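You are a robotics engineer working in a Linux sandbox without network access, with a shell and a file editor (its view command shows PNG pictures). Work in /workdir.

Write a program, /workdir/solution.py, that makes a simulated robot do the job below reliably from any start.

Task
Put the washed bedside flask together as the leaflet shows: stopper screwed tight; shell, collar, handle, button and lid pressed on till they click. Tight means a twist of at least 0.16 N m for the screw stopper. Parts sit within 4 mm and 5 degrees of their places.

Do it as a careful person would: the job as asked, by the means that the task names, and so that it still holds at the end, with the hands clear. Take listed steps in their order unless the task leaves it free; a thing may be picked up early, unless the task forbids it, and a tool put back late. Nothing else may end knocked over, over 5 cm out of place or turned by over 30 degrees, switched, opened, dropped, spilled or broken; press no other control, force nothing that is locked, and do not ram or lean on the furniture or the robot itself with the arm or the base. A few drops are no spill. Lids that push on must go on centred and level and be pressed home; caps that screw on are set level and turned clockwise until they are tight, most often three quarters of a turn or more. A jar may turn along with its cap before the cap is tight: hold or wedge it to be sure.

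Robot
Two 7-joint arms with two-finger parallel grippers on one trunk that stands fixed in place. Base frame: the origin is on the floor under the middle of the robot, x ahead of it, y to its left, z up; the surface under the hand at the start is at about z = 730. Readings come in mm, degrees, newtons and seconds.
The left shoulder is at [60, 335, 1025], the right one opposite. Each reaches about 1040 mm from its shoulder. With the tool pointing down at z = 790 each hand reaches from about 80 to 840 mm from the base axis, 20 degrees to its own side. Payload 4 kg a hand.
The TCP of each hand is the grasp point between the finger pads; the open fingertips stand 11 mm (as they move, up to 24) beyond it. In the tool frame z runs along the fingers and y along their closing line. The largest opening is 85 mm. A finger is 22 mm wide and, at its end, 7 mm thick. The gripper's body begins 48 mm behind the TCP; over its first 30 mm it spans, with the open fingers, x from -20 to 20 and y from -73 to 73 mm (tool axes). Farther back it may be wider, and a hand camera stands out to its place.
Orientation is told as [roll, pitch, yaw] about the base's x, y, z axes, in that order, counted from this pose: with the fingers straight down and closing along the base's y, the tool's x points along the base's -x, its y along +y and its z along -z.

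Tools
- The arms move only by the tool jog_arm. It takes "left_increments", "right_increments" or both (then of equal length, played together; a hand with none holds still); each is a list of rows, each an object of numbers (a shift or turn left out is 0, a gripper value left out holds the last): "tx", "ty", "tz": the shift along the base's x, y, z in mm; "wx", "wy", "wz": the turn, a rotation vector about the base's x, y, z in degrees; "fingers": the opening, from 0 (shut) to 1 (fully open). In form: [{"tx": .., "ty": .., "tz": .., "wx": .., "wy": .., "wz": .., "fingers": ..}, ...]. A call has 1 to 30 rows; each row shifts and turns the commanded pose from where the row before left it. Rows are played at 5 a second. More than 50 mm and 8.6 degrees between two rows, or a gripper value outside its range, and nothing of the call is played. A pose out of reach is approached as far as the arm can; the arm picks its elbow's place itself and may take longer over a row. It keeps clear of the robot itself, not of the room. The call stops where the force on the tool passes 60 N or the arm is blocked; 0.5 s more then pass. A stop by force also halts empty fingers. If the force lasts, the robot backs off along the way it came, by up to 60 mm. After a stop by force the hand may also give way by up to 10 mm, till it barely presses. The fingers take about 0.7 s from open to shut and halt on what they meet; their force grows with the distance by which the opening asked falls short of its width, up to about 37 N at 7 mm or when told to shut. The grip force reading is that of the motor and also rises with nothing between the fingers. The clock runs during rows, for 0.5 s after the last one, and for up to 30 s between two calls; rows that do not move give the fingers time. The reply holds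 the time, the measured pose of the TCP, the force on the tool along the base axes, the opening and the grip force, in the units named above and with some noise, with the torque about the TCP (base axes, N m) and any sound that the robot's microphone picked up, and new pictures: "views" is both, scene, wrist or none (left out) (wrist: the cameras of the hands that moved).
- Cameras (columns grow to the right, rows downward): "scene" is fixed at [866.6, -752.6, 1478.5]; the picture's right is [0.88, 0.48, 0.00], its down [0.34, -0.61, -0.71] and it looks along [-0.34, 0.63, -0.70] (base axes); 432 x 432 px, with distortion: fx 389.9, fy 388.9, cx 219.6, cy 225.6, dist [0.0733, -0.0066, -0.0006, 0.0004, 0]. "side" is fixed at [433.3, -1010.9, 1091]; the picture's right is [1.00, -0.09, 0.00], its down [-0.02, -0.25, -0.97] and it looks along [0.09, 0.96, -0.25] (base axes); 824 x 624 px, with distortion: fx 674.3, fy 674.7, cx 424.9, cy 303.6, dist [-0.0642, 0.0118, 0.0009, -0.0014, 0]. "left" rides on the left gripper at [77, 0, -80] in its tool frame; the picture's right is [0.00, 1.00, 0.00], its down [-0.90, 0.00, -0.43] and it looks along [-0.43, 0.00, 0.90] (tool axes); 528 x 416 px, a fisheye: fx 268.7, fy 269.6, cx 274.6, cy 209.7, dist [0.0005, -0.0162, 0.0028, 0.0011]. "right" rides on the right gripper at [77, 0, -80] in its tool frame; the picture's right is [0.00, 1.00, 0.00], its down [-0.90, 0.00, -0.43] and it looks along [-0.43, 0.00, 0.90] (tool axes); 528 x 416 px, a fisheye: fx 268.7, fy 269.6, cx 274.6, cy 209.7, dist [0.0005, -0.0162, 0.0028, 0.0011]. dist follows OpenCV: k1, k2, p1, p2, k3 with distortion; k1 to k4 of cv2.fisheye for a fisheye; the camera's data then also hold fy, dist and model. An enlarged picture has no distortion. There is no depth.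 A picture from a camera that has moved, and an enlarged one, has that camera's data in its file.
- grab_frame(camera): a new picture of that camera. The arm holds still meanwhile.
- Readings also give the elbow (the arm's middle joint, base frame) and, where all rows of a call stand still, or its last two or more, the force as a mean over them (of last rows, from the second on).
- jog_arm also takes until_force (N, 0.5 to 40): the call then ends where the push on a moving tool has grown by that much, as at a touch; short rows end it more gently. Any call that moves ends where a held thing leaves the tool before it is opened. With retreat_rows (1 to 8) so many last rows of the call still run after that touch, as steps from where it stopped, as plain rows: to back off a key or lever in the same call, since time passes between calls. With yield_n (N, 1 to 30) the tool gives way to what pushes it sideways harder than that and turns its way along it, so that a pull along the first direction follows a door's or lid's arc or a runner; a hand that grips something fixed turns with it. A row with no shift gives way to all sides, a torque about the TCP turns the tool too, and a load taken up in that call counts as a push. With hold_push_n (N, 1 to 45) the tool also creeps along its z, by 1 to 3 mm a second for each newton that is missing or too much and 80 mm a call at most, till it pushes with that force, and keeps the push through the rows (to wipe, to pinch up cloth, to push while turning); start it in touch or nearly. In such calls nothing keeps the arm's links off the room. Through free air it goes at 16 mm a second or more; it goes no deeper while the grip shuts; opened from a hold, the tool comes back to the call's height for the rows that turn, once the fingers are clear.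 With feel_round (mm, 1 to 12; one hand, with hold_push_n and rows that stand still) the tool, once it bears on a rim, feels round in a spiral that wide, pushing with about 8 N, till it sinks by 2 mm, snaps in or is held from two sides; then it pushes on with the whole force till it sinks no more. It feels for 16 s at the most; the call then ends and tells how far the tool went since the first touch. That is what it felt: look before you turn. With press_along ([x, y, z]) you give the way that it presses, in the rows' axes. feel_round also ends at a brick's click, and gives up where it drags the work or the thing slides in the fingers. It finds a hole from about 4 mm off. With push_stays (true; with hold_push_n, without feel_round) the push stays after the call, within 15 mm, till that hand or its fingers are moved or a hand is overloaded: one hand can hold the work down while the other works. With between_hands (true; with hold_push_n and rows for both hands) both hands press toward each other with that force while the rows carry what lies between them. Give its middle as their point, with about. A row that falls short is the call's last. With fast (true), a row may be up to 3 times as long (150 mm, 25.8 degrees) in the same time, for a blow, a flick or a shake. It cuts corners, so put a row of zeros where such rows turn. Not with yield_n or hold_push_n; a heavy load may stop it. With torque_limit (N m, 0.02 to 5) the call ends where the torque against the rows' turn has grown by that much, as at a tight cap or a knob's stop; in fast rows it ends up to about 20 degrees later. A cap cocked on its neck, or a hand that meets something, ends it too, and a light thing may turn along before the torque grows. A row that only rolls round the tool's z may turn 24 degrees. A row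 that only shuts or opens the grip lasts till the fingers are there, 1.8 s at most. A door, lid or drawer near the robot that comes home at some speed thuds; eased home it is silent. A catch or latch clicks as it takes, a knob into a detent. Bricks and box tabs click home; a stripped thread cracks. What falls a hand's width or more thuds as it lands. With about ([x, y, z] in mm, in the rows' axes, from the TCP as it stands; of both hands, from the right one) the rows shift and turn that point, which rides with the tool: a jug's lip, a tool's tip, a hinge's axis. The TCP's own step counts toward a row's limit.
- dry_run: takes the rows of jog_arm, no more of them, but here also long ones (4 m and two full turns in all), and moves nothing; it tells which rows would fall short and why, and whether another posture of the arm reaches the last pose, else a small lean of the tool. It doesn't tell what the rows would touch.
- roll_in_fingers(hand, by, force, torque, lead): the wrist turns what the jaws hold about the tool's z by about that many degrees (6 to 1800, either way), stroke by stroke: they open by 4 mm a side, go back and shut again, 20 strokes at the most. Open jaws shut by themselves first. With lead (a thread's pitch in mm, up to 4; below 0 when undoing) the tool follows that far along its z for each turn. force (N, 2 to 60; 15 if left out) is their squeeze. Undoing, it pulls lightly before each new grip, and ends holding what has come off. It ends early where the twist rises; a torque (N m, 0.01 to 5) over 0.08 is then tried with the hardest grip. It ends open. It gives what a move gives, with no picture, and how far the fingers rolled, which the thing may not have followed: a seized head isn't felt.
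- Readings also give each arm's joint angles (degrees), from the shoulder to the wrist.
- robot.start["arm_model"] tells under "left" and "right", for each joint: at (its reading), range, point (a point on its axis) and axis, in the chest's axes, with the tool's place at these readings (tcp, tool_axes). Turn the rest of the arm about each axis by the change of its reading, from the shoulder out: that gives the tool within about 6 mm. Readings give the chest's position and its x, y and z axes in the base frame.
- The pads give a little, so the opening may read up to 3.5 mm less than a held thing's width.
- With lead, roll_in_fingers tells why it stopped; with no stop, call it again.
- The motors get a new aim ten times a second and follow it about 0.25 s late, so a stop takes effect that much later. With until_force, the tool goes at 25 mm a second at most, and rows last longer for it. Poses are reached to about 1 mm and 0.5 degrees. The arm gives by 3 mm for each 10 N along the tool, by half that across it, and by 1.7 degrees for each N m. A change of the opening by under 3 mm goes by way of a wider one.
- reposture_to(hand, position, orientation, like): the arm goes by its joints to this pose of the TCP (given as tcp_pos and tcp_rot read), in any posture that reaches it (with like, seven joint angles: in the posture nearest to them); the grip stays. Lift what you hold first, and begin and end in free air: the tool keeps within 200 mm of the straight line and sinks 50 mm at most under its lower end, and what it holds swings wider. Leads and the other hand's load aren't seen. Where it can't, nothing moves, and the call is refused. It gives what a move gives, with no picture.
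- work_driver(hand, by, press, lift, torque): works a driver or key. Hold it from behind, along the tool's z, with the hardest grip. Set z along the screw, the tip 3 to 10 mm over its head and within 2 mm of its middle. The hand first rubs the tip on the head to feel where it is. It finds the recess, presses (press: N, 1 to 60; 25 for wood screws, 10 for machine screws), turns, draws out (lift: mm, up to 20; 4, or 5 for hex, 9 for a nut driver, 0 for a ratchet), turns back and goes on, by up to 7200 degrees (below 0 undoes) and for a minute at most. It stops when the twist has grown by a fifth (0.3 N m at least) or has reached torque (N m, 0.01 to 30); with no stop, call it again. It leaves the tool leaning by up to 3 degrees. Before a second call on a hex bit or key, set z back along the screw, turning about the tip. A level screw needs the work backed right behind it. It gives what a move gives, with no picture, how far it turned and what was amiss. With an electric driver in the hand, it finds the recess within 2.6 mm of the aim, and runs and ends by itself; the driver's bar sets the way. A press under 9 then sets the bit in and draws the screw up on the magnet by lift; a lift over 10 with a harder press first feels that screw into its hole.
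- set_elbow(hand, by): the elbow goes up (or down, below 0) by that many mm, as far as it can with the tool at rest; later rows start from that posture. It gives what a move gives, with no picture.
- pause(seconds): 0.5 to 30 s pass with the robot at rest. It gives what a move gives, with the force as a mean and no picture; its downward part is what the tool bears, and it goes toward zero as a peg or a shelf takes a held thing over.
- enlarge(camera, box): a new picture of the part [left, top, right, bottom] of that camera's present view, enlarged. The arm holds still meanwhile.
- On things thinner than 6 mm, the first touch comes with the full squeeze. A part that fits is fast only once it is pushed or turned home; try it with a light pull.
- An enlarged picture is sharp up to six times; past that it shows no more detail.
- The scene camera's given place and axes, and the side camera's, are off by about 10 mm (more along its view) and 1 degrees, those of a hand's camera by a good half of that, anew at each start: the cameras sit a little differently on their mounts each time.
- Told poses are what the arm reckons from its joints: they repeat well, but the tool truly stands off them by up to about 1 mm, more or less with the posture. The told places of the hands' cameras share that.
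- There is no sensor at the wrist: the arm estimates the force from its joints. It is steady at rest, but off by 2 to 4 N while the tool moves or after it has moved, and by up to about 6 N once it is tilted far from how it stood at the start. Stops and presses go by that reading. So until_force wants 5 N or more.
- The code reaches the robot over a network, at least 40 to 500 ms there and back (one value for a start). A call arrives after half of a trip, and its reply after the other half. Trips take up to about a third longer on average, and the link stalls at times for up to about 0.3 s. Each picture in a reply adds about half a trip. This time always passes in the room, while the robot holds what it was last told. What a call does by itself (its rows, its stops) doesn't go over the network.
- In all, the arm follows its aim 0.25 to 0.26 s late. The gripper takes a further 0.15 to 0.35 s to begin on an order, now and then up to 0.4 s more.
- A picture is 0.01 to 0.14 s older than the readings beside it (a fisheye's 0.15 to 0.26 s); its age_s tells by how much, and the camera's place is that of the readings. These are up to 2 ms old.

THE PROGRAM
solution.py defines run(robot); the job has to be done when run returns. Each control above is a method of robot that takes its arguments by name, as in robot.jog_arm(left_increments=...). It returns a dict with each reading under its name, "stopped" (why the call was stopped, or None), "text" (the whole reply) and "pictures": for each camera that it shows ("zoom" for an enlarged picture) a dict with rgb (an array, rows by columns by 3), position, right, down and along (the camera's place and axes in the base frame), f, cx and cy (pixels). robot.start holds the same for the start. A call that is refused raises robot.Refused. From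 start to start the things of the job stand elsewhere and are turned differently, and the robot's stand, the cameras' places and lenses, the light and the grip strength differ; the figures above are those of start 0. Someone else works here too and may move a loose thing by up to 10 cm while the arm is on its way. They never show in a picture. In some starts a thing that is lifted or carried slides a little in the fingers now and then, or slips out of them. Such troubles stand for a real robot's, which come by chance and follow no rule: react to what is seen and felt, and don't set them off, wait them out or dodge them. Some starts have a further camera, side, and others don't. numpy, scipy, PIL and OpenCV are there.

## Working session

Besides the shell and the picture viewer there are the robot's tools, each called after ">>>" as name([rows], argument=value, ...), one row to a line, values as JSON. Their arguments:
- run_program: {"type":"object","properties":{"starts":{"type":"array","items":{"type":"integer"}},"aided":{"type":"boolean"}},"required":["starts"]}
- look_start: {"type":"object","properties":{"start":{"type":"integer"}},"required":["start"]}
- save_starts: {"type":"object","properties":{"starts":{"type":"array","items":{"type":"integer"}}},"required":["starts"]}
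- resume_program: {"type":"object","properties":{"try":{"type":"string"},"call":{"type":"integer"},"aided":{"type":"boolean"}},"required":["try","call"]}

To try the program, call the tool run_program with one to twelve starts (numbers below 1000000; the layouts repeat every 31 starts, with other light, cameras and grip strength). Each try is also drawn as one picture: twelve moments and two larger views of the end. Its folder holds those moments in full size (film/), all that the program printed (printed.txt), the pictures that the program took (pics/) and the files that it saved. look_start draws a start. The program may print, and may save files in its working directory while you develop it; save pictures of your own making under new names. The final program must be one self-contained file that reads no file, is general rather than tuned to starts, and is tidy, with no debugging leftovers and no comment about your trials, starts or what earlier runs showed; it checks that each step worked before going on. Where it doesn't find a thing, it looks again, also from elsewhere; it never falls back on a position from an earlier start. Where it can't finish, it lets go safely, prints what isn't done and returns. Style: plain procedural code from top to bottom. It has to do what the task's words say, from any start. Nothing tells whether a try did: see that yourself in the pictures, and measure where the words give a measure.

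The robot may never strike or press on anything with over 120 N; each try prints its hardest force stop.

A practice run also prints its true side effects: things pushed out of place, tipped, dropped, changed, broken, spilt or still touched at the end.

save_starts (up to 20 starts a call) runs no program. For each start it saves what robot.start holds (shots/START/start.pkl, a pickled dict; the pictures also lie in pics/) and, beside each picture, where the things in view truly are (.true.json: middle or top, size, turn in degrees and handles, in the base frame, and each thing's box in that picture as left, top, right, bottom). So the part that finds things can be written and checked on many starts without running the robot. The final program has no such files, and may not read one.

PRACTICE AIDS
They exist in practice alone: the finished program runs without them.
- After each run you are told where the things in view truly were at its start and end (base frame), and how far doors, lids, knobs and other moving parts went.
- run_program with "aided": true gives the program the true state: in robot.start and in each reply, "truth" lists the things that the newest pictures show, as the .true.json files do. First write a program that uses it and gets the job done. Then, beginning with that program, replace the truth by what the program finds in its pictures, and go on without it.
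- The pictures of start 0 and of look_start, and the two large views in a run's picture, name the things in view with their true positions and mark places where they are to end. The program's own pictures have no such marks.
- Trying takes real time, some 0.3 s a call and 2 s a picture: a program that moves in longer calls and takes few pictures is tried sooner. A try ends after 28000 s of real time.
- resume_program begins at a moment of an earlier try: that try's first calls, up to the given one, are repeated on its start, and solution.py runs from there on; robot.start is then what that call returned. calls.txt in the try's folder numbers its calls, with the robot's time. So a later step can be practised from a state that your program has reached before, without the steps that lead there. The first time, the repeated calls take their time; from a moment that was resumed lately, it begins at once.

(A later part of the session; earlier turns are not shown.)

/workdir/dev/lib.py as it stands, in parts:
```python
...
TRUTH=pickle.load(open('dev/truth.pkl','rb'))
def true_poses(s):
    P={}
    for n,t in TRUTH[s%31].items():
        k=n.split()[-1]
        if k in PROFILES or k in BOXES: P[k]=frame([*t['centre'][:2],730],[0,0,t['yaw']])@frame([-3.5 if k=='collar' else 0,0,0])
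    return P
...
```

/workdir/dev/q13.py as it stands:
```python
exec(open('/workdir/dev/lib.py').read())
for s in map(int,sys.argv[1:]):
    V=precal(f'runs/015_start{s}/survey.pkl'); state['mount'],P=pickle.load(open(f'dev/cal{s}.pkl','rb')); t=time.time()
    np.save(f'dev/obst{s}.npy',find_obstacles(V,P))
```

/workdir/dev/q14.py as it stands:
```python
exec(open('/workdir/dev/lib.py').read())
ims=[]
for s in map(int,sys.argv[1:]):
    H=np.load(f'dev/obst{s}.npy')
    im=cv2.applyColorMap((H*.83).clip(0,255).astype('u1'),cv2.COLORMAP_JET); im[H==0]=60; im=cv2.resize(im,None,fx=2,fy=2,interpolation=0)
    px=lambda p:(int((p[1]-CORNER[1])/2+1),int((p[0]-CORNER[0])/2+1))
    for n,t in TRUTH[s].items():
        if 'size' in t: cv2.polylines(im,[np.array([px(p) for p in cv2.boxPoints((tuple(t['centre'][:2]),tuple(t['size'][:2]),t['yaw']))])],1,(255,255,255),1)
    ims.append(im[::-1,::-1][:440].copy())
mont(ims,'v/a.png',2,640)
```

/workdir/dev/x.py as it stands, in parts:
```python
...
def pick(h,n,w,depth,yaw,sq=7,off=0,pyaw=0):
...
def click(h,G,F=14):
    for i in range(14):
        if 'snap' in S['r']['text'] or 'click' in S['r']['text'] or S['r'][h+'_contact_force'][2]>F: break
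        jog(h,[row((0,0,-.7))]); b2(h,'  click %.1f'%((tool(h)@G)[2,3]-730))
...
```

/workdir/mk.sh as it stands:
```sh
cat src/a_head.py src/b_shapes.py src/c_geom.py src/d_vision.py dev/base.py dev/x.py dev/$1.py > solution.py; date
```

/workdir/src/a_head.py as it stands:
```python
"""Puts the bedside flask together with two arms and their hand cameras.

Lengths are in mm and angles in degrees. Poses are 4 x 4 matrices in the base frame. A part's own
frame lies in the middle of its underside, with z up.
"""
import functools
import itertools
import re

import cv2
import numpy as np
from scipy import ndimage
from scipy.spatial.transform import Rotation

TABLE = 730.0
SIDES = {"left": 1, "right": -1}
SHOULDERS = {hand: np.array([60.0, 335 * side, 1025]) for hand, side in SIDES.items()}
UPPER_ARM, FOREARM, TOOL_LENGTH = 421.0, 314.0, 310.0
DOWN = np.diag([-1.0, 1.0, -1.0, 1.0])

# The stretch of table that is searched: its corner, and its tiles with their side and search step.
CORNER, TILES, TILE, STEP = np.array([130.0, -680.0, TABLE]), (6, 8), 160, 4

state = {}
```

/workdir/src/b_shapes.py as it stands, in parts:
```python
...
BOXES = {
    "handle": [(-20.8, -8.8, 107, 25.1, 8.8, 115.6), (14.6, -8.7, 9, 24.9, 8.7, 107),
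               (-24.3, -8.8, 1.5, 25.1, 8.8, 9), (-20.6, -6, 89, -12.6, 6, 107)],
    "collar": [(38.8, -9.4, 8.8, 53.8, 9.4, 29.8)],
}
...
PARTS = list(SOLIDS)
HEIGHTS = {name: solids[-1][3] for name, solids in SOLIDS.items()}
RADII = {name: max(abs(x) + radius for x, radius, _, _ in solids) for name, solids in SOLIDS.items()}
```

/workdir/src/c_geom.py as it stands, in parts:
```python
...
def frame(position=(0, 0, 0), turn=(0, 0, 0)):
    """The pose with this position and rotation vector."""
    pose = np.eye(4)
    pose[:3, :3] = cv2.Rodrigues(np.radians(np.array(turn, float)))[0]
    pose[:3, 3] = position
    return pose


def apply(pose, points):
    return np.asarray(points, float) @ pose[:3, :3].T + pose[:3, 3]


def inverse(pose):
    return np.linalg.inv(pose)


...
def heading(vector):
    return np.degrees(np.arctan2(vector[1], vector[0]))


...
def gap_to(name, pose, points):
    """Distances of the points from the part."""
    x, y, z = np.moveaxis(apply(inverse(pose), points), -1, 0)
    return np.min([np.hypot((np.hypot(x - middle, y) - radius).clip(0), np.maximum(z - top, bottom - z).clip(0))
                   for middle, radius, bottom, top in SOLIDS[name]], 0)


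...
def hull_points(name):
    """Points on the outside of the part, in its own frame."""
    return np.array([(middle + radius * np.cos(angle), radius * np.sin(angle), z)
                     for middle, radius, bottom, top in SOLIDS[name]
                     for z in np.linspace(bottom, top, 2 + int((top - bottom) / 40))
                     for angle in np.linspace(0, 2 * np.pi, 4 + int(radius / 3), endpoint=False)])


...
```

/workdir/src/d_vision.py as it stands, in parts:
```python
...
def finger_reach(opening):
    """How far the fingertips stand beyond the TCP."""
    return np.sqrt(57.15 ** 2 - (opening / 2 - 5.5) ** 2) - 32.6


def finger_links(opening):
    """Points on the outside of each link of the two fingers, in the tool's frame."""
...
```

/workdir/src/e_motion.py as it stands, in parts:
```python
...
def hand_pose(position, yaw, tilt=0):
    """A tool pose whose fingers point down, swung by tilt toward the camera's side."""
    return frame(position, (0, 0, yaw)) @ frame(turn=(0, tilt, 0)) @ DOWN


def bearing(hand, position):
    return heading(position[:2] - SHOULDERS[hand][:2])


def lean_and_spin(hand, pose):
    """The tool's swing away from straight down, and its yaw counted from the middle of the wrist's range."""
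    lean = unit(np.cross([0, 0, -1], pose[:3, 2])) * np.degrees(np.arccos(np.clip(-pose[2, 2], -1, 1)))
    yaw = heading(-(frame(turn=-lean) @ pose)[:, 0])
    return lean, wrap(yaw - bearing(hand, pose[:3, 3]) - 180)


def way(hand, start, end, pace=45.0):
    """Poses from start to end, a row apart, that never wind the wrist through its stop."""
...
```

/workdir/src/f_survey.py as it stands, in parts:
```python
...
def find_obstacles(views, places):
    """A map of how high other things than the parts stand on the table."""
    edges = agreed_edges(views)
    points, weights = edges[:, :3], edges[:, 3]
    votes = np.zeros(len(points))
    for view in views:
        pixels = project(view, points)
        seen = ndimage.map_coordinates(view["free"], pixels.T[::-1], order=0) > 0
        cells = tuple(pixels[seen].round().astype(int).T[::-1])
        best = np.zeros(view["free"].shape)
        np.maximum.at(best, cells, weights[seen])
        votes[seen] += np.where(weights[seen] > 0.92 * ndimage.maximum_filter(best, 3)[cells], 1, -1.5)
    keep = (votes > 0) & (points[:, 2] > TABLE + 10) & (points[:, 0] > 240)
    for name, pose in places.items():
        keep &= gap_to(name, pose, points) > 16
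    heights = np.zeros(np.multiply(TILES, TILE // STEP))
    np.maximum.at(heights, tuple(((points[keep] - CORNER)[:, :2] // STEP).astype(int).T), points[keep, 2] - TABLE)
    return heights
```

View /workdir/v/a.png

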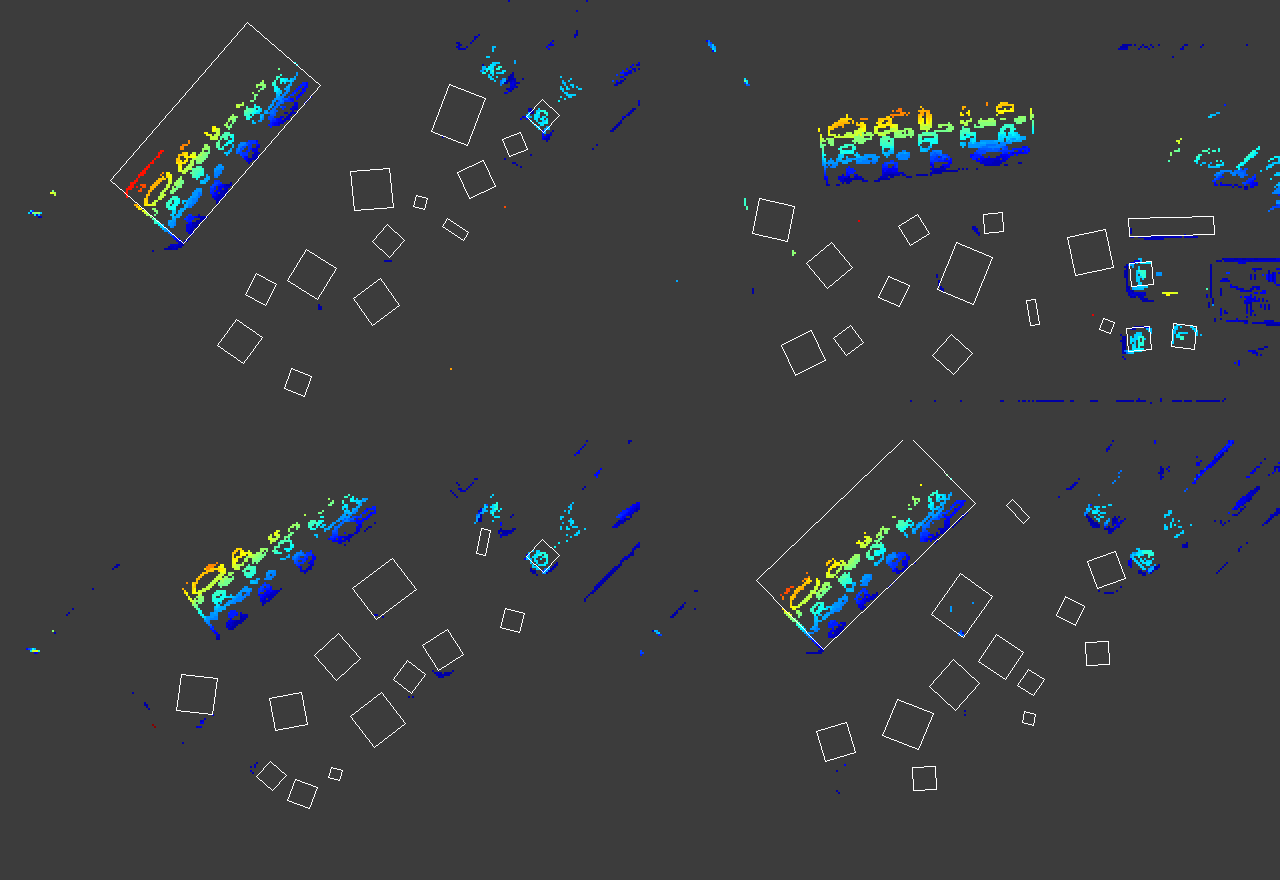

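```bash
cd /workdir
python - <<'EOF'
s=open('src/f_survey.py').read()
s=s.replace('''        keep &= gap_to(name, pose, points) > 16
''','''        keep &= gap_to(name, pose, points) > np.where(points[:, 2] > TABLE + 25, 16, 35)
''')
s=s.replace('''points[keep, 2] - TABLE)
    return heights
''','''points[keep, 2] - TABLE)
    clusters = ndimage.label(ndimage.binary_dilation(heights, iterations=2))[0]
    return heights * (np.bincount(clusters.ravel(), heights.ravel() > 0) >= 14)[clusters]


def map_room(heights, places):
    """Keeps the stretch of table that the parts span, and the distance from all else for each point."""
    stands = np.float32([pose[:2, 3] for pose in places.values()])
    state["table"] = cv2.convexHull(stands)
    known = np.vstack([stands, *[[SHOULDERS[hand][:2], PARKING[hand][:2]] for hand in SIDES]])
    inside = cv2.fillConvexPoly(np.zeros(heights.shape, np.uint8),
                                cv2.convexHull(np.int32((known - CORNER[:2])[:, ::-1] / STEP)), 1)
    heights = np.where(STEP * ndimage.distance_transform_edt(1 - inside) > 160, 1000, ndimage.grey_closing(heights, 5))
    empty = np.arange(100) * STEP >= heights[..., None]
    state["room"] = (STEP * ndimage.distance_transform_edt(empty) - STEP).astype(np.float32)
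''')
open('src/f_survey.py','w').write(s)
s=open('src/a_head.py').read()
s=s.replace("UPPER_ARM,","PARKING = {hand: np.array([450.0, 450 * side, 1060]) for hand, side in SIDES.items()}\nUPPER_ARM,",1)
open('src/a_head.py','w').write(s)
s=open('src/b_shapes.py').read().rstrip('\n')+'''

# How each part is gripped: its width there, how far the fingertips go below its top, and the squeeze.
GRIPS = {
    "foot": (66, 9, 66), "cushion": (42, 10, 5), "shell": (71.5, 30, 12), "liner": (37, 26, 12),
    "spacer": (51.5, 10, 6), "seal": (45.5, 12, 3), "collar": (57.6, 15, 58), "handle": (17.6, 11, 18),
    "strainer": (37.6, 8, 38), "stopper": (45.8, 17, 46), "button": (21.6, 9, 22), "lid": (58, 25, 58),
}
# Height of each part's underside in the finished flask, and the part that it is lined up with.
SEATS = {
    "cushion": (12, "foot"), "shell": (12, "foot"), "liner": (36, "shell"), "spacer": (156.7, "liner"),
    "seal": (187.5, "liner"), "collar": (152, "shell"), "handle": (75.5, "collar"), "strainer": (158.3, "collar"),
    "stopper": (208.5, "collar"), "button": (232.3, "stopper"), "lid": (216, "stopper"),
}
# The hardest push, in newtons, for each part that has to click.
CLICK_FORCES = {"shell": 18, "collar": 16, "handle": 9, "button": 14, "lid": 22}
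HANDLE_OFFSET, THREAD_DEPTH, THREAD_PITCH = 62.9, 6.0, 4.0

'''
open('src/b_shapes.py','w').write(s)
EOF
cat > src/g_plan.py <<'EOF'

# ---------------------------------------------------------------- planning

def arm_posture(hand, pose):
    """Joint angles, elbow and wrist of the arm when it holds this pose with its elbow up."""
    wrist = apply(pose, [0, 0, -TOOL_LENGTH])
    span = wrist - SHOULDERS[hand]
    length = np.linalg.norm(span)
    at_shoulder, at_wrist = (np.degrees(np.arccos(np.clip((a * a + length ** 2 - b * b) / (2 * a * length), -1, 1)))
                             for a, b in ((UPPER_ARM, FOREARM), (FOREARM, UPPER_ARM)))
    pitch, bend = np.degrees(np.arccos(span[2] / length)) - at_shoulder, at_shoulder + at_wrist
    upper_arm = frame(SHOULDERS[hand], (0, 0, heading(span))) @ frame(turn=(0, pitch, 0))
    local = (upper_arm @ frame(turn=(0, bend, 0)))[:3, :3].T @ pose[:3, :3]
    side = SIDES[hand]
    joints = [-side * heading(span), pitch, 0, bend, side * heading(local[:, 2]),
              np.degrees(np.arccos(np.clip(local[2, 2], -1, 1))), -side * heading(local[2])]
    return np.array(joints), apply(upper_arm, [0, 0, UPPER_ARM]), wrist


def strain(hand, pose, spare=0.0):
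    """How awkward the pose is for the arm; infinite when less than spare is left to a joint's limit."""
    joints, _, wrist = arm_posture(hand, pose)
    _, pitch, _, bend, roll, flex, spin = joints
    if min(bend - 17, 141 - bend, 135 - abs(roll), flex - 12, 113 - flex, 163 - abs(spin)) < spare:
        return np.inf
    if SIDES[hand] * min(wrist[1], pose[1, 3], key=lambda y: SIDES[hand] * y) < -230:
        return np.inf
    return (max(0, 40 - bend) + max(0, 10 - pitch) + max(0, 30 - flex) + max(0, abs(spin) - 110) / 2) / 30


@functools.cache
def hand_points(opening):
    """Points on the fingers, the palm and the cameras, in the tool's frame."""
    blocks = [(-30, -38, -170, 30, 38, -70), (-38, -25, -170, 38, 25, -85), (-55, -20, -122, -30, 20, -85),
              (38, -22, -115, 100, 22, -76), (38, -45, -168, 77, 45, -138)]
    grids = [list(itertools.product(*np.linspace(block[:3], block[3:], 4).T)) for block in blocks]
    return np.vstack([*[link[::3] if index > 3 else link for index, link in enumerate(finger_links(opening))], *grids])


def arm_points(hand, pose, opening):
    """Points of the hand and of the arm's middle line, with the thickness around each."""
    _, elbow, wrist = arm_posture(hand, pose)
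    outside = apply(pose, hand_points(round(opening)))
    middle = np.vstack([np.linspace(apply(pose, [0, 0, -190]), wrist, 5), np.linspace(wrist, elbow, 9)])
    return np.vstack([np.insert(outside, 3, 0, axis=1), np.insert(middle, 3, 52, axis=1)])


def clearance(points, skip=None):
    """Distances of the points from the room and from all parts but one, where that is under 120."""
    cells = np.clip(np.round((points - CORNER) / STEP), 0, np.subtract(state["room"].shape, 1)).astype(int)
    gaps = state["room"][tuple(cells.T)]
    low, high = points[:, :2].min(0) - 180, points[:, :2].max(0) + 180
    for name, pose in state["places"].items():
        if name != skip and np.all((pose[:2, 3] > low) & (pose[:2, 3] < high)):
            gaps = np.minimum(gaps, gap_to(name, pose, points))
    return gaps


def pose_cost(hand, pose, opening, skip=None, rise=0.0):
    """The cost of holding this pose and of rising from it."""
    cost = max(strain(hand, pose, 5), strain(hand, lifted(pose, rise), 3))
    if cost == np.inf:
        return cost
    points = arm_points(hand, pose, opening)
    gap = np.min(clearance(points[:, :3], skip) - points[:, 3])
    above_tips = apply(inverse(pose), points[:, :3])[:, 2] < -25
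    gap = min(gap, np.min((points[:, 2] - points[:, 3])[above_tips]) - TABLE)
    return cost + max(0, 25 - gap) ** 2 / 100 if gap > 4 else np.inf


def lifted(pose, height):
    return frame((0, 0, height)) @ pose


def route(hand, start, end, opening):
    """Corners of a clear way from start to end: up over the loose things, across and down."""
    name, grip = state["held"].get(hand, (None, None))
    load = apply(grip, hull_points(name)) if name else np.array([[0, 0, finger_reach(opening)]])
    least = [max(0, TABLE + CARRY_HEIGHT - apply(pose, load)[:, 2].min()) for pose in (start, end)]
    lifts = sorted(itertools.product((0, 25, 50, 80, 120, 160, -50, -100), repeat=2),
                   key=lambda pair: sum(lift if lift >= 0 else 300 - lift for lift in pair))
    for margin, pair in itertools.product((20, 10), lifts):
        corners = [lifted(pose, max(0, low + lift)) for pose, low, lift in zip((start, end), least, pair)]
        if any(strain(hand, corner) == np.inf for corner in corners[strain(hand, start) == np.inf:]):
            continue
        poses = [corners[0], *way(hand, *corners, 20)]
        points = np.vstack([[*arm_points(hand, pose, opening), *np.insert(apply(pose, load), 3, 0, axis=1)]
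                            for pose in poses])
        if np.min(clearance(points[:, :3], name) - points[:, 3]) > margin:
            if all(10 < arm_posture(hand, pose)[0][3] < 144 for pose in poses[1:]):
                return [*corners, end]
    return None


def grip_pose(name, turn, tilt):
    """The tool's pose in the frame of a standing part that it grips, and the part's width there."""
    width, depth, _ = GRIPS[name]
    offset = 0
    if name == "handle":
        width, offset = (46, 2) if turn % 180 else (width, -6)
    aside = np.clip(tilt / 4, -6, 6)
    height = HEIGHTS[name] - depth + (11 - abs(aside)) * abs(np.sin(np.radians(tilt)))
    return hand_pose((offset, 0, height), turn, tilt) @ frame((aside, 0, -finger_reach(width))), width


def standing_grips(name, for_flask):
    turns = {"handle": range(0, 360, 180 if for_flask else 90),
             "collar": [turn for turn in range(0, 360, 15) if abs(turn % 180 - 90) >= 45]}
    return [(abs(tilt) / 30 + 0.2 * (tilt < 0), *grip_pose(name, turn, tilt))
            for turn in turns.get(name, range(0, 360, 15)) for tilt in range(-30, 51 if for_flask else 71, 10)]


def plan_move(name, grips, goals):
    """The cheapest cost, hand, grip, width and goal for taking the part to one of the goals.

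    A grip is its cost, the tool's pose in the part's frame and the width. A goal is its cost, the
    part's pose and the height from which it comes down."""
    place, known, picks = state["places"][name], {}, []
    for hand, (cost, grip, width) in itertools.product(SIDES, grips):
        cost += pose_cost(hand, place @ grip, min(85, width + 16), name, CARRY_HEIGHT)
        if cost < np.inf:
            spin = lean_and_spin(hand, place @ grip)[1]
            cost += abs(spin - lean_and_spin(hand, tool_pose(hand))[1]) / 500 + 0.2 * (hand != state["working"])
            picks.append((cost, hand, grip, width, spin))
    best = (np.inf, None, None, None, None)
    for cost, hand, grip, width, spin in sorted(picks, key=lambda pick: pick[0]):
        for extra, goal, rise in goals:
            if cost + extra < best[0]:
                pose = lifted(goal @ grip, 20 if name != "handle" and goal[2, 3] > TABLE + 5 else 0)
                key = (hand, *np.round(pose, 1).ravel())
                if key not in known:
                    known[key] = pose_cost(hand, pose, min(85, width + 12), name, rise), lean_and_spin(hand, pose)[1]
                total = cost + extra + known[key][0] + abs(known[key][1] - spin) / 500
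                if total < best[0]:
                    best = (total, hand, grip, width, goal)
    return best


def seat_pose(name, target, yaw=0):
    """Where the part goes on the flask, given the pose of the part that it is lined up with."""
    height = TABLE + SEATS[name][0] + THREAD_DEPTH * (name == "stopper")
    if name == "handle":
        return frame((*target[:2, 3], height), (0, 0, heading(target[:, 0]))) @ frame((HANDLE_OFFSET, 0, 0))
    return frame((*target[:2, 3], height), (0, 0, yaw))


def entry_height(name):
    """How far above its seat the part is clear of what it goes into."""
    top = max(state["places"][each][2, 3] + HEIGHTS[each] for each in state["built"])
    return 23 if name == "handle" else top + 6 - seat_pose(name, np.eye(4))[2, 3]


def fork_pose(collar, tilt):
    """The pose in which the fingers stand on both sides of the fitted handle."""
    return collar @ hand_pose((FORK_RADIUS, 0, 36), 0, tilt)


def screw_pose(hand, stopper, spin):
    yaw = bearing(hand, stopper[:3, 3]) + 180 + spin
    return frame(stopper[:3, 3]) @ grip_pose("stopper", yaw, 0)[0]


def plan_tightening(collar):
    """The cheapest cost, screwing hand, holding hand and tilt of the holding hand."""
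    plans = []
    for (turner, holder), tilt in itertools.product(itertools.permutations(SIDES), (68, 76)):
        fork = fork_pose(collar, tilt)
        cost = max(pose_cost(holder, fork @ frame((0, 0, -back)), FORK_OPENING, "handle") for back in (15, FORK_RUN))
        cost += strain(turner, lifted(screw_pose(turner, seat_pose("stopper", collar), 0), 45), 3)
        plans.append((cost, turner, holder, tilt))
    return min(plans)


def flask_goals(name):
    """Goals on the flask. The collar's yaw has to suit the handle and the tightening as well."""
    target, goals = state["places"][SEATS[name][1]], []
    for yaw in range(0, 360, 360 if name == "handle" else 15):
        goal, cost = seat_pose(name, target, yaw), 0
        if name == "collar":
            cost = plan_tightening(goal)[0]
        if name == "collar" and cost < np.inf:
            seat, grips = seat_pose("handle", goal), standing_grips("handle", True)
            stand, state["places"]["collar"] = state["places"]["collar"], goal
            after_regrip = min(extra + pose_cost(hand, seat @ grip, 30, "handle", 70)
                               for hand in SIDES for extra, grip, _ in grips)
            cost += min(plan_move("handle", grips, [(0, seat, 70)])[0], after_regrip + REGRIP_COST)
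            state["places"]["collar"] = stand
        goals.append((cost, goal, 70 if name == "handle" else entry_height(name) + 10))
    return goals


def spot_costs(name, spots):
    """How ill each spot suits the part: too far from or near to a shoulder, or crowded."""
    spans = np.array([np.linalg.norm((spots - shoulder)[:, :2], axis=1) for shoulder in SHOULDERS.values()])
    low, high = (clearance(spots + [0, 0, z], name) for z in (5, 100))
    low = low - RADII[name]
    cost = ((spans - 600).clip(0) + (380 - spans).clip(0)).sum(0) / 120 + (spans.min(0) - 610).clip(0) / 30
    return cost + (40 - low).clip(0) / 30 + (110 - high).clip(0) / 80, low


def table_goals(name, count=6):
    """Goals on the best free spots of the table."""
    low, high = state["table"].min((0, 1)), state["table"].max((0, 1))
    spots = np.array([(x, y, TABLE) for x in np.arange(low[0], high[0], 8) for y in np.arange(low[1], high[1], 8)
                      if cv2.pointPolygonTest(state["table"], (float(x), float(y)), True) > 8])
    costs, gaps = spot_costs(name, spots)
    costs[gaps < 14] = np.inf
    goals = []
    for _ in range(count):
        cost, spot = costs.min(), spots[costs.argmin()]
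        goals += [(cost, frame(spot, (0, 0, yaw)), CARRY_HEIGHT) for yaw in range(0, 360, 15)]
        costs[np.linalg.norm(spots - spot, axis=1) < 60] = np.inf
    return goals


def plan_step(name):
    """Plans to take the part to the flask or, where that is awkward, to a handier spot first."""
    if name == "foot":
        return plan_move(name, standing_grips(name, False), table_goals(name))
    direct = plan_move(name, standing_grips(name, True), flask_goals(name))
    if direct[0] < (2 * REGRIP_COST + 2 * (name == "collar") if name not in state["shifted"] else np.inf):
        return direct
    detour = plan_move(name, standing_grips(name, False), table_goals(name))
    return detour if detour[0] + REGRIP_COST < direct[0] else direct

EOF
python - <<'EOF'
s=open('/workdir/src/b_shapes.py').read().rstrip('\n')+'''
FORK_RADIUS, FORK_OPENING, FORK_RUN = 84.0, 30.0, 55.0
CARRY_HEIGHT, REGRIP_COST = 185.0, 2.0

'''
open('/workdir/src/b_shapes.py','w').write(s)
EOF
cat > dev/mock.py <<'EOF'
exec(open('/workdir/dev/lib.py').read())
def room_of(s):
    if os.path.exists(f'dev/obst{s}.npy'): return np.load(f'dev/obst{s}.npy')
    H=np.zeros(np.multiply(TILES,TILE//STEP)); G=np.dstack([*np.indices(H.shape)*STEP,0*H])+CORNER
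    for n,t in TRUTH[s].items():
        k=n.split()[-1]
        if k in('leaflet','bottle','dish'):
            L=apply(inverse(frame(t['centre'],(0,0,t['yaw']))),G); m=(abs(L[...,0])<t['size'][0]/2)&(abs(L[...,1])<t['size'][1]/2)
            H[m]=((L[...,1]/193+.5)*265)[m] if k=='leaflet' else t['size'][2]
    return H
T={}
tool_pose=lambda h:T[h]
def go(h,p,op):
    r=route(h,T[h],p,op); T[h]=p; return '' if r else '!route'
rng=np.random.default_rng(int(sys.argv[1])); 
for s in map(int,sys.argv[2:]):
    t=time.time(); P=true_poses(s)
    for n in P: P[n]=frame(P[n][:3,3],(0,0,(heading(P[n][:,0]) if sys.argv[1]=='0' else rng.uniform(0,360))*(n in BOXES)))
    state.update(places=P,held={},built=['foot'],working='right',shifted=set()); map_room(room_of(s),P)
    home={h:hand_pose(PARKING[h],bearing(h,PARKING[h])+180) for h in SIDES}; T.update(home); out=[]
    for n in PARTS:
        for k in range(3):
            c,h,grip,w,goal=plan_step(n)
            if n=='foot':
                stay=spot_costs(n,P[n][None,:3,3])[0][0]; out.append(f'stay{stay:.1f}/{c:.1f}')
                if stay<c+.7: break
            if c==np.inf: out.append(n.upper()+'-FAIL'); break
            e=''
            if h!=state['working']: o=state['working']; e+=go(o,home[o],60); state['working']=h
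            e+=go(h,lifted(P[n]@grip,GRIPS[n][1]+25),min(85,w+16)); T[h]=P[n]@grip; state['held'][h]=(n,inverse(grip))
            fl=goal[2,3]>735
            e+=go(h,lifted(goal@frame((50*(n=='handle' and fl),0,0))@grip,entry_height(n)+20 if fl else 20),w); state['held']={}; T[h]=goal@grip; P[n]=goal
            tl=np.degrees(np.arcsin(grip[2,0]))
            if abs(tl)>5 or c>1.5 or e or not fl: out.append(f"{n[:3]}{'' if fl else '>T'}:{h[0]}{tl:.0f},{c:.1f}{e}")
            state['shifted'].add(n)
            if fl or n=='foot': break
        if c==np.inf and n!='foot': P[n]=seat_pose(n,P[SEATS[n][1]],90)
        state['built'].append(n)
        if n=='stopper': c,a,b,tl=plan_tightening(P['collar']); out.append(f"fork{b[0]}{heading(P['collar'][:,0]):.0f},{c:.1f}"+go(b,home[b],30)+go(b,fork_pose(P['collar'],tl)@frame((0,0,-FORK_RUN)),30)+go(b,home[b],30))
    print(s,f'{time.time()-t:.0f}s',*out,flush=True)
EOF
export OPENBLAS_NUM_THREADS=1; python dev/q13.py 8 25 29 20 9 & python dev/q13.py 28 12 2 5 14; wait; python dev/mock.py 0 $(seq 0 15) > v/o1 & python dev/mock.py 0 $(seq 16 30) > v/o2; wait; cat v/o1 v/o2
```

```text
Traceback (most recent call last):
  File "/workdir/dev/mock.py", line 30, in <module>
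    e+=go(h,lifted(P[n]@grip,GRIPS[n][1]+25),min(85,w+16)); T[h]=P[n]@grip; state['held'][h]=(n,inverse(grip))
       ~~^^^^^^^^^^^^^^^^^^^^^^^^^^^^^^^^^^^^^^^^^^^^^^^^^
  File "/workdir/dev/mock.py", line 14, in go
    r=route(h,T[h],p,op); T[h]=p; return '' if r else '!route'
  File "src/g_plan.py", line 84, in route
    if any(strain(hand, corner) == np.inf for corner in corners[strain(hand, start) == np.inf:]):
                                                        ~~~~~~~^^^^^^^^^^^^^^^^^^^^^^^^^^^^^^^^
TypeError: slice indices must be integers or None or have an __index__ method
Traceback (most recent call last):
  File "/workdir/dev/mock.py", line 30, in <module>
    e+=go(h,lifted(P[n]@grip,GRIPS[n][1]+25),min(85,w+16)); T[h]=P[n]@grip; state['held'][h]=(n,inverse(grip))
       ~~^^^^^^^^^^^^^^^^^^^^^^^^^^^^^^^^^^^^^^^^^^^^^^^^^
  File "/workdir/dev/mock.py", line 14, in go
    r=route(h,T[h],p,op); T[h]=p; return '' if r else '!route'
  File "src/g_plan.py", line 84, in route
    if any(strain(hand, corner) == np.inf for corner in corners[strain(hand, start) == np.inf:]):
                                                        ~~~~~~~^^^^^^^^^^^^^^^^^^^^^^^^^^^^^^^^
TypeError: slice indices must be integers or None or have an __index__ method
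```

```bash
cd /workdir && ls -la src dev | head -80
```

```text
dev:
total 6332
drwxr-xr-x 2 agent agent   4096 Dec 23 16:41 .
drwxr-xr-x 9 agent agent   4096 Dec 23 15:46 ..
-rw-r--r-- 1 agent agent   2338 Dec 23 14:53 base.py
-rw-r--r-- 1 agent agent  23723 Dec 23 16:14 cal.pkl
-rw-r--r-- 1 agent agent   2486 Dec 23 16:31 cal12.pkl
-rw-r--r-- 1 agent agent   2486 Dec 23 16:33 cal14.pkl
-rw-r--r-- 1 agent agent   2486 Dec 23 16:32 cal2.pkl
-rw-r--r-- 1 agent agent   2486 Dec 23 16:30 cal20.pkl
-rw-r--r-- 1 agent agent   2486 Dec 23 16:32 cal25.pkl
-rw-r--r-- 1 agent agent   2486 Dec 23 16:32 cal28.pkl
-rw-r--r-- 1 agent agent   2486 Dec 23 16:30 cal29.pkl
-rw-r--r-- 1 agent agent   2486 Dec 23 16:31 cal5.pkl
-rw-r--r-- 1 agent agent   2486 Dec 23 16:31 cal8.pkl
-rw-r--r-- 1 agent agent   2486 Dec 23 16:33 cal9.pkl
-rw-r--r-- 1 agent agent   1292 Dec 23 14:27 e1.py
-rw-r--r-- 1 agent agent   1592 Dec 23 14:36 e2.py
-rw-r--r-- 1 agent agent   1044 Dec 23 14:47 e3.py
-rw-r--r-- 1 agent agent   1165 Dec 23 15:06 e4.py
-rw-r--r-- 1 agent agent    662 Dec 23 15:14 e5.py
-rw-r--r-- 1 agent agent   1214 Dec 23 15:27 e6.py
-rw-r--r-- 1 agent agent   1321 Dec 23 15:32 e7.py
-rw-r--r-- 1 agent agent   1428 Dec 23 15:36 e8.py
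-rw-r--r-- 1 agent agent   1486 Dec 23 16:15 lib.py
-rw-r--r-- 1 agent agent    912 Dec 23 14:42 m0.pkl
-rw-r--r-- 1 agent agent   3667 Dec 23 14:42 m0.py
-rw-r--r-- 1 agent agent   2497 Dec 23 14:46 m1.pkl
-rw-r--r-- 1 agent agent   3846 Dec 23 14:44 m1.py
-rw-r--r-- 1 agent agent   1385 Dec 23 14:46 m2.py
-rw-r--r-- 1 agent agent   2451 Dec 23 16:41 mock.py
-rw-r--r-- 1 agent agent    793 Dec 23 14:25 mont.py
-rw-r--r-- 1 agent agent 614528 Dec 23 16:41 obst12.npy
-rw-r--r-- 1 agent agent 614528 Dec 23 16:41 obst14.npy
-rw-r--r-- 1 agent agent 614528 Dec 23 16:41 obst2.npy
-rw-r--r-- 1 agent agent 614528 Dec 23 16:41 obst20.npy
-rw-r--r-- 1 agent agent 614528 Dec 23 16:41 obst25.npy
-rw-r--r-- 1 agent agent 614528 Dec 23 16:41 obst28.npy
-rw-r--r-- 1 agent agent 614528 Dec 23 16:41 obst29.npy
-rw-r--r-- 1 agent agent 614528 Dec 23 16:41 obst5.npy
-rw-r--r-- 1 agent agent 614528 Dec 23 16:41 obst8.npy
-rw-r--r-- 1 agent agent 614528 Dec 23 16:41 obst9.npy
-rw-r--r-- 1 agent agent   1054 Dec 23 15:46 q1.py
-rw-r--r-- 1 agent agent    816 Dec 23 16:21 q10.py
-rw-r--r-- 1 agent agent    726 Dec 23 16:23 q11.py
-rw-r--r-- 1 agent agent    865 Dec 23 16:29 q12.py
-rw-r--r-- 1 agent agent    246 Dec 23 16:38 q13.py
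-rw-r--r-- 1 agent agent    584 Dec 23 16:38 q14.py
-rw-r--r-- 1 agent agent   1232 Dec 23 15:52 q2.py
-rw-r--r-- 1 agent agent   1347 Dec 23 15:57 q3.py
-rw-r--r-- 1 agent agent    421 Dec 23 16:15 q4.py
-rw-r--r-- 1 agent agent    539 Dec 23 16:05 q5.py
-rw-r--r-- 1 agent agent    487 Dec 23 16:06 q6.py
-rw-r--r-- 1 agent agent   1687 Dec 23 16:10 q7.py
-rw-r--r-- 1 agent agent    865 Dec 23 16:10 q8.py
-rw-r--r-- 1 agent agent    848 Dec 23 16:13 q9.py
-rw-r--r-- 1 agent agent   1166 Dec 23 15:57 s1.py
-rw-r--r-- 1 agent agent   1155 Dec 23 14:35 t1.py
-rw-r--r-- 1 agent agent    317 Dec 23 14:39 t2.py
-rw-r--r-- 1 agent agent  76005 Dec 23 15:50 truth.pkl
-rw-r--r-- 1 agent agent   4625 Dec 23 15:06 x.py

src:
total 68
drwxr-xr-x 2 agent agent  4096 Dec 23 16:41 .
drwxr-xr-x 9 agent agent  4096 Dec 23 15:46 ..
-rw-r--r-- 1 agent agent   881 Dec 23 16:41 a_head.py
-rw-r--r-- 1 agent agent  4543 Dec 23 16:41 b_shapes.py
-rw-r--r-- 1 agent agent  4762 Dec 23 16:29 c_geom.py
-rw-r--r-- 1 agent agent  9461 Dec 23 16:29 d_vision.py
-rw-r--r-- 1 agent agent  2978 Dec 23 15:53 e_motion.py
-rw-r--r-- 1 agent agent  9585 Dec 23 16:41 f_survey.py
-rw-r--r-- 1 agent agent 11766 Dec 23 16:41 g_plan.py
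```

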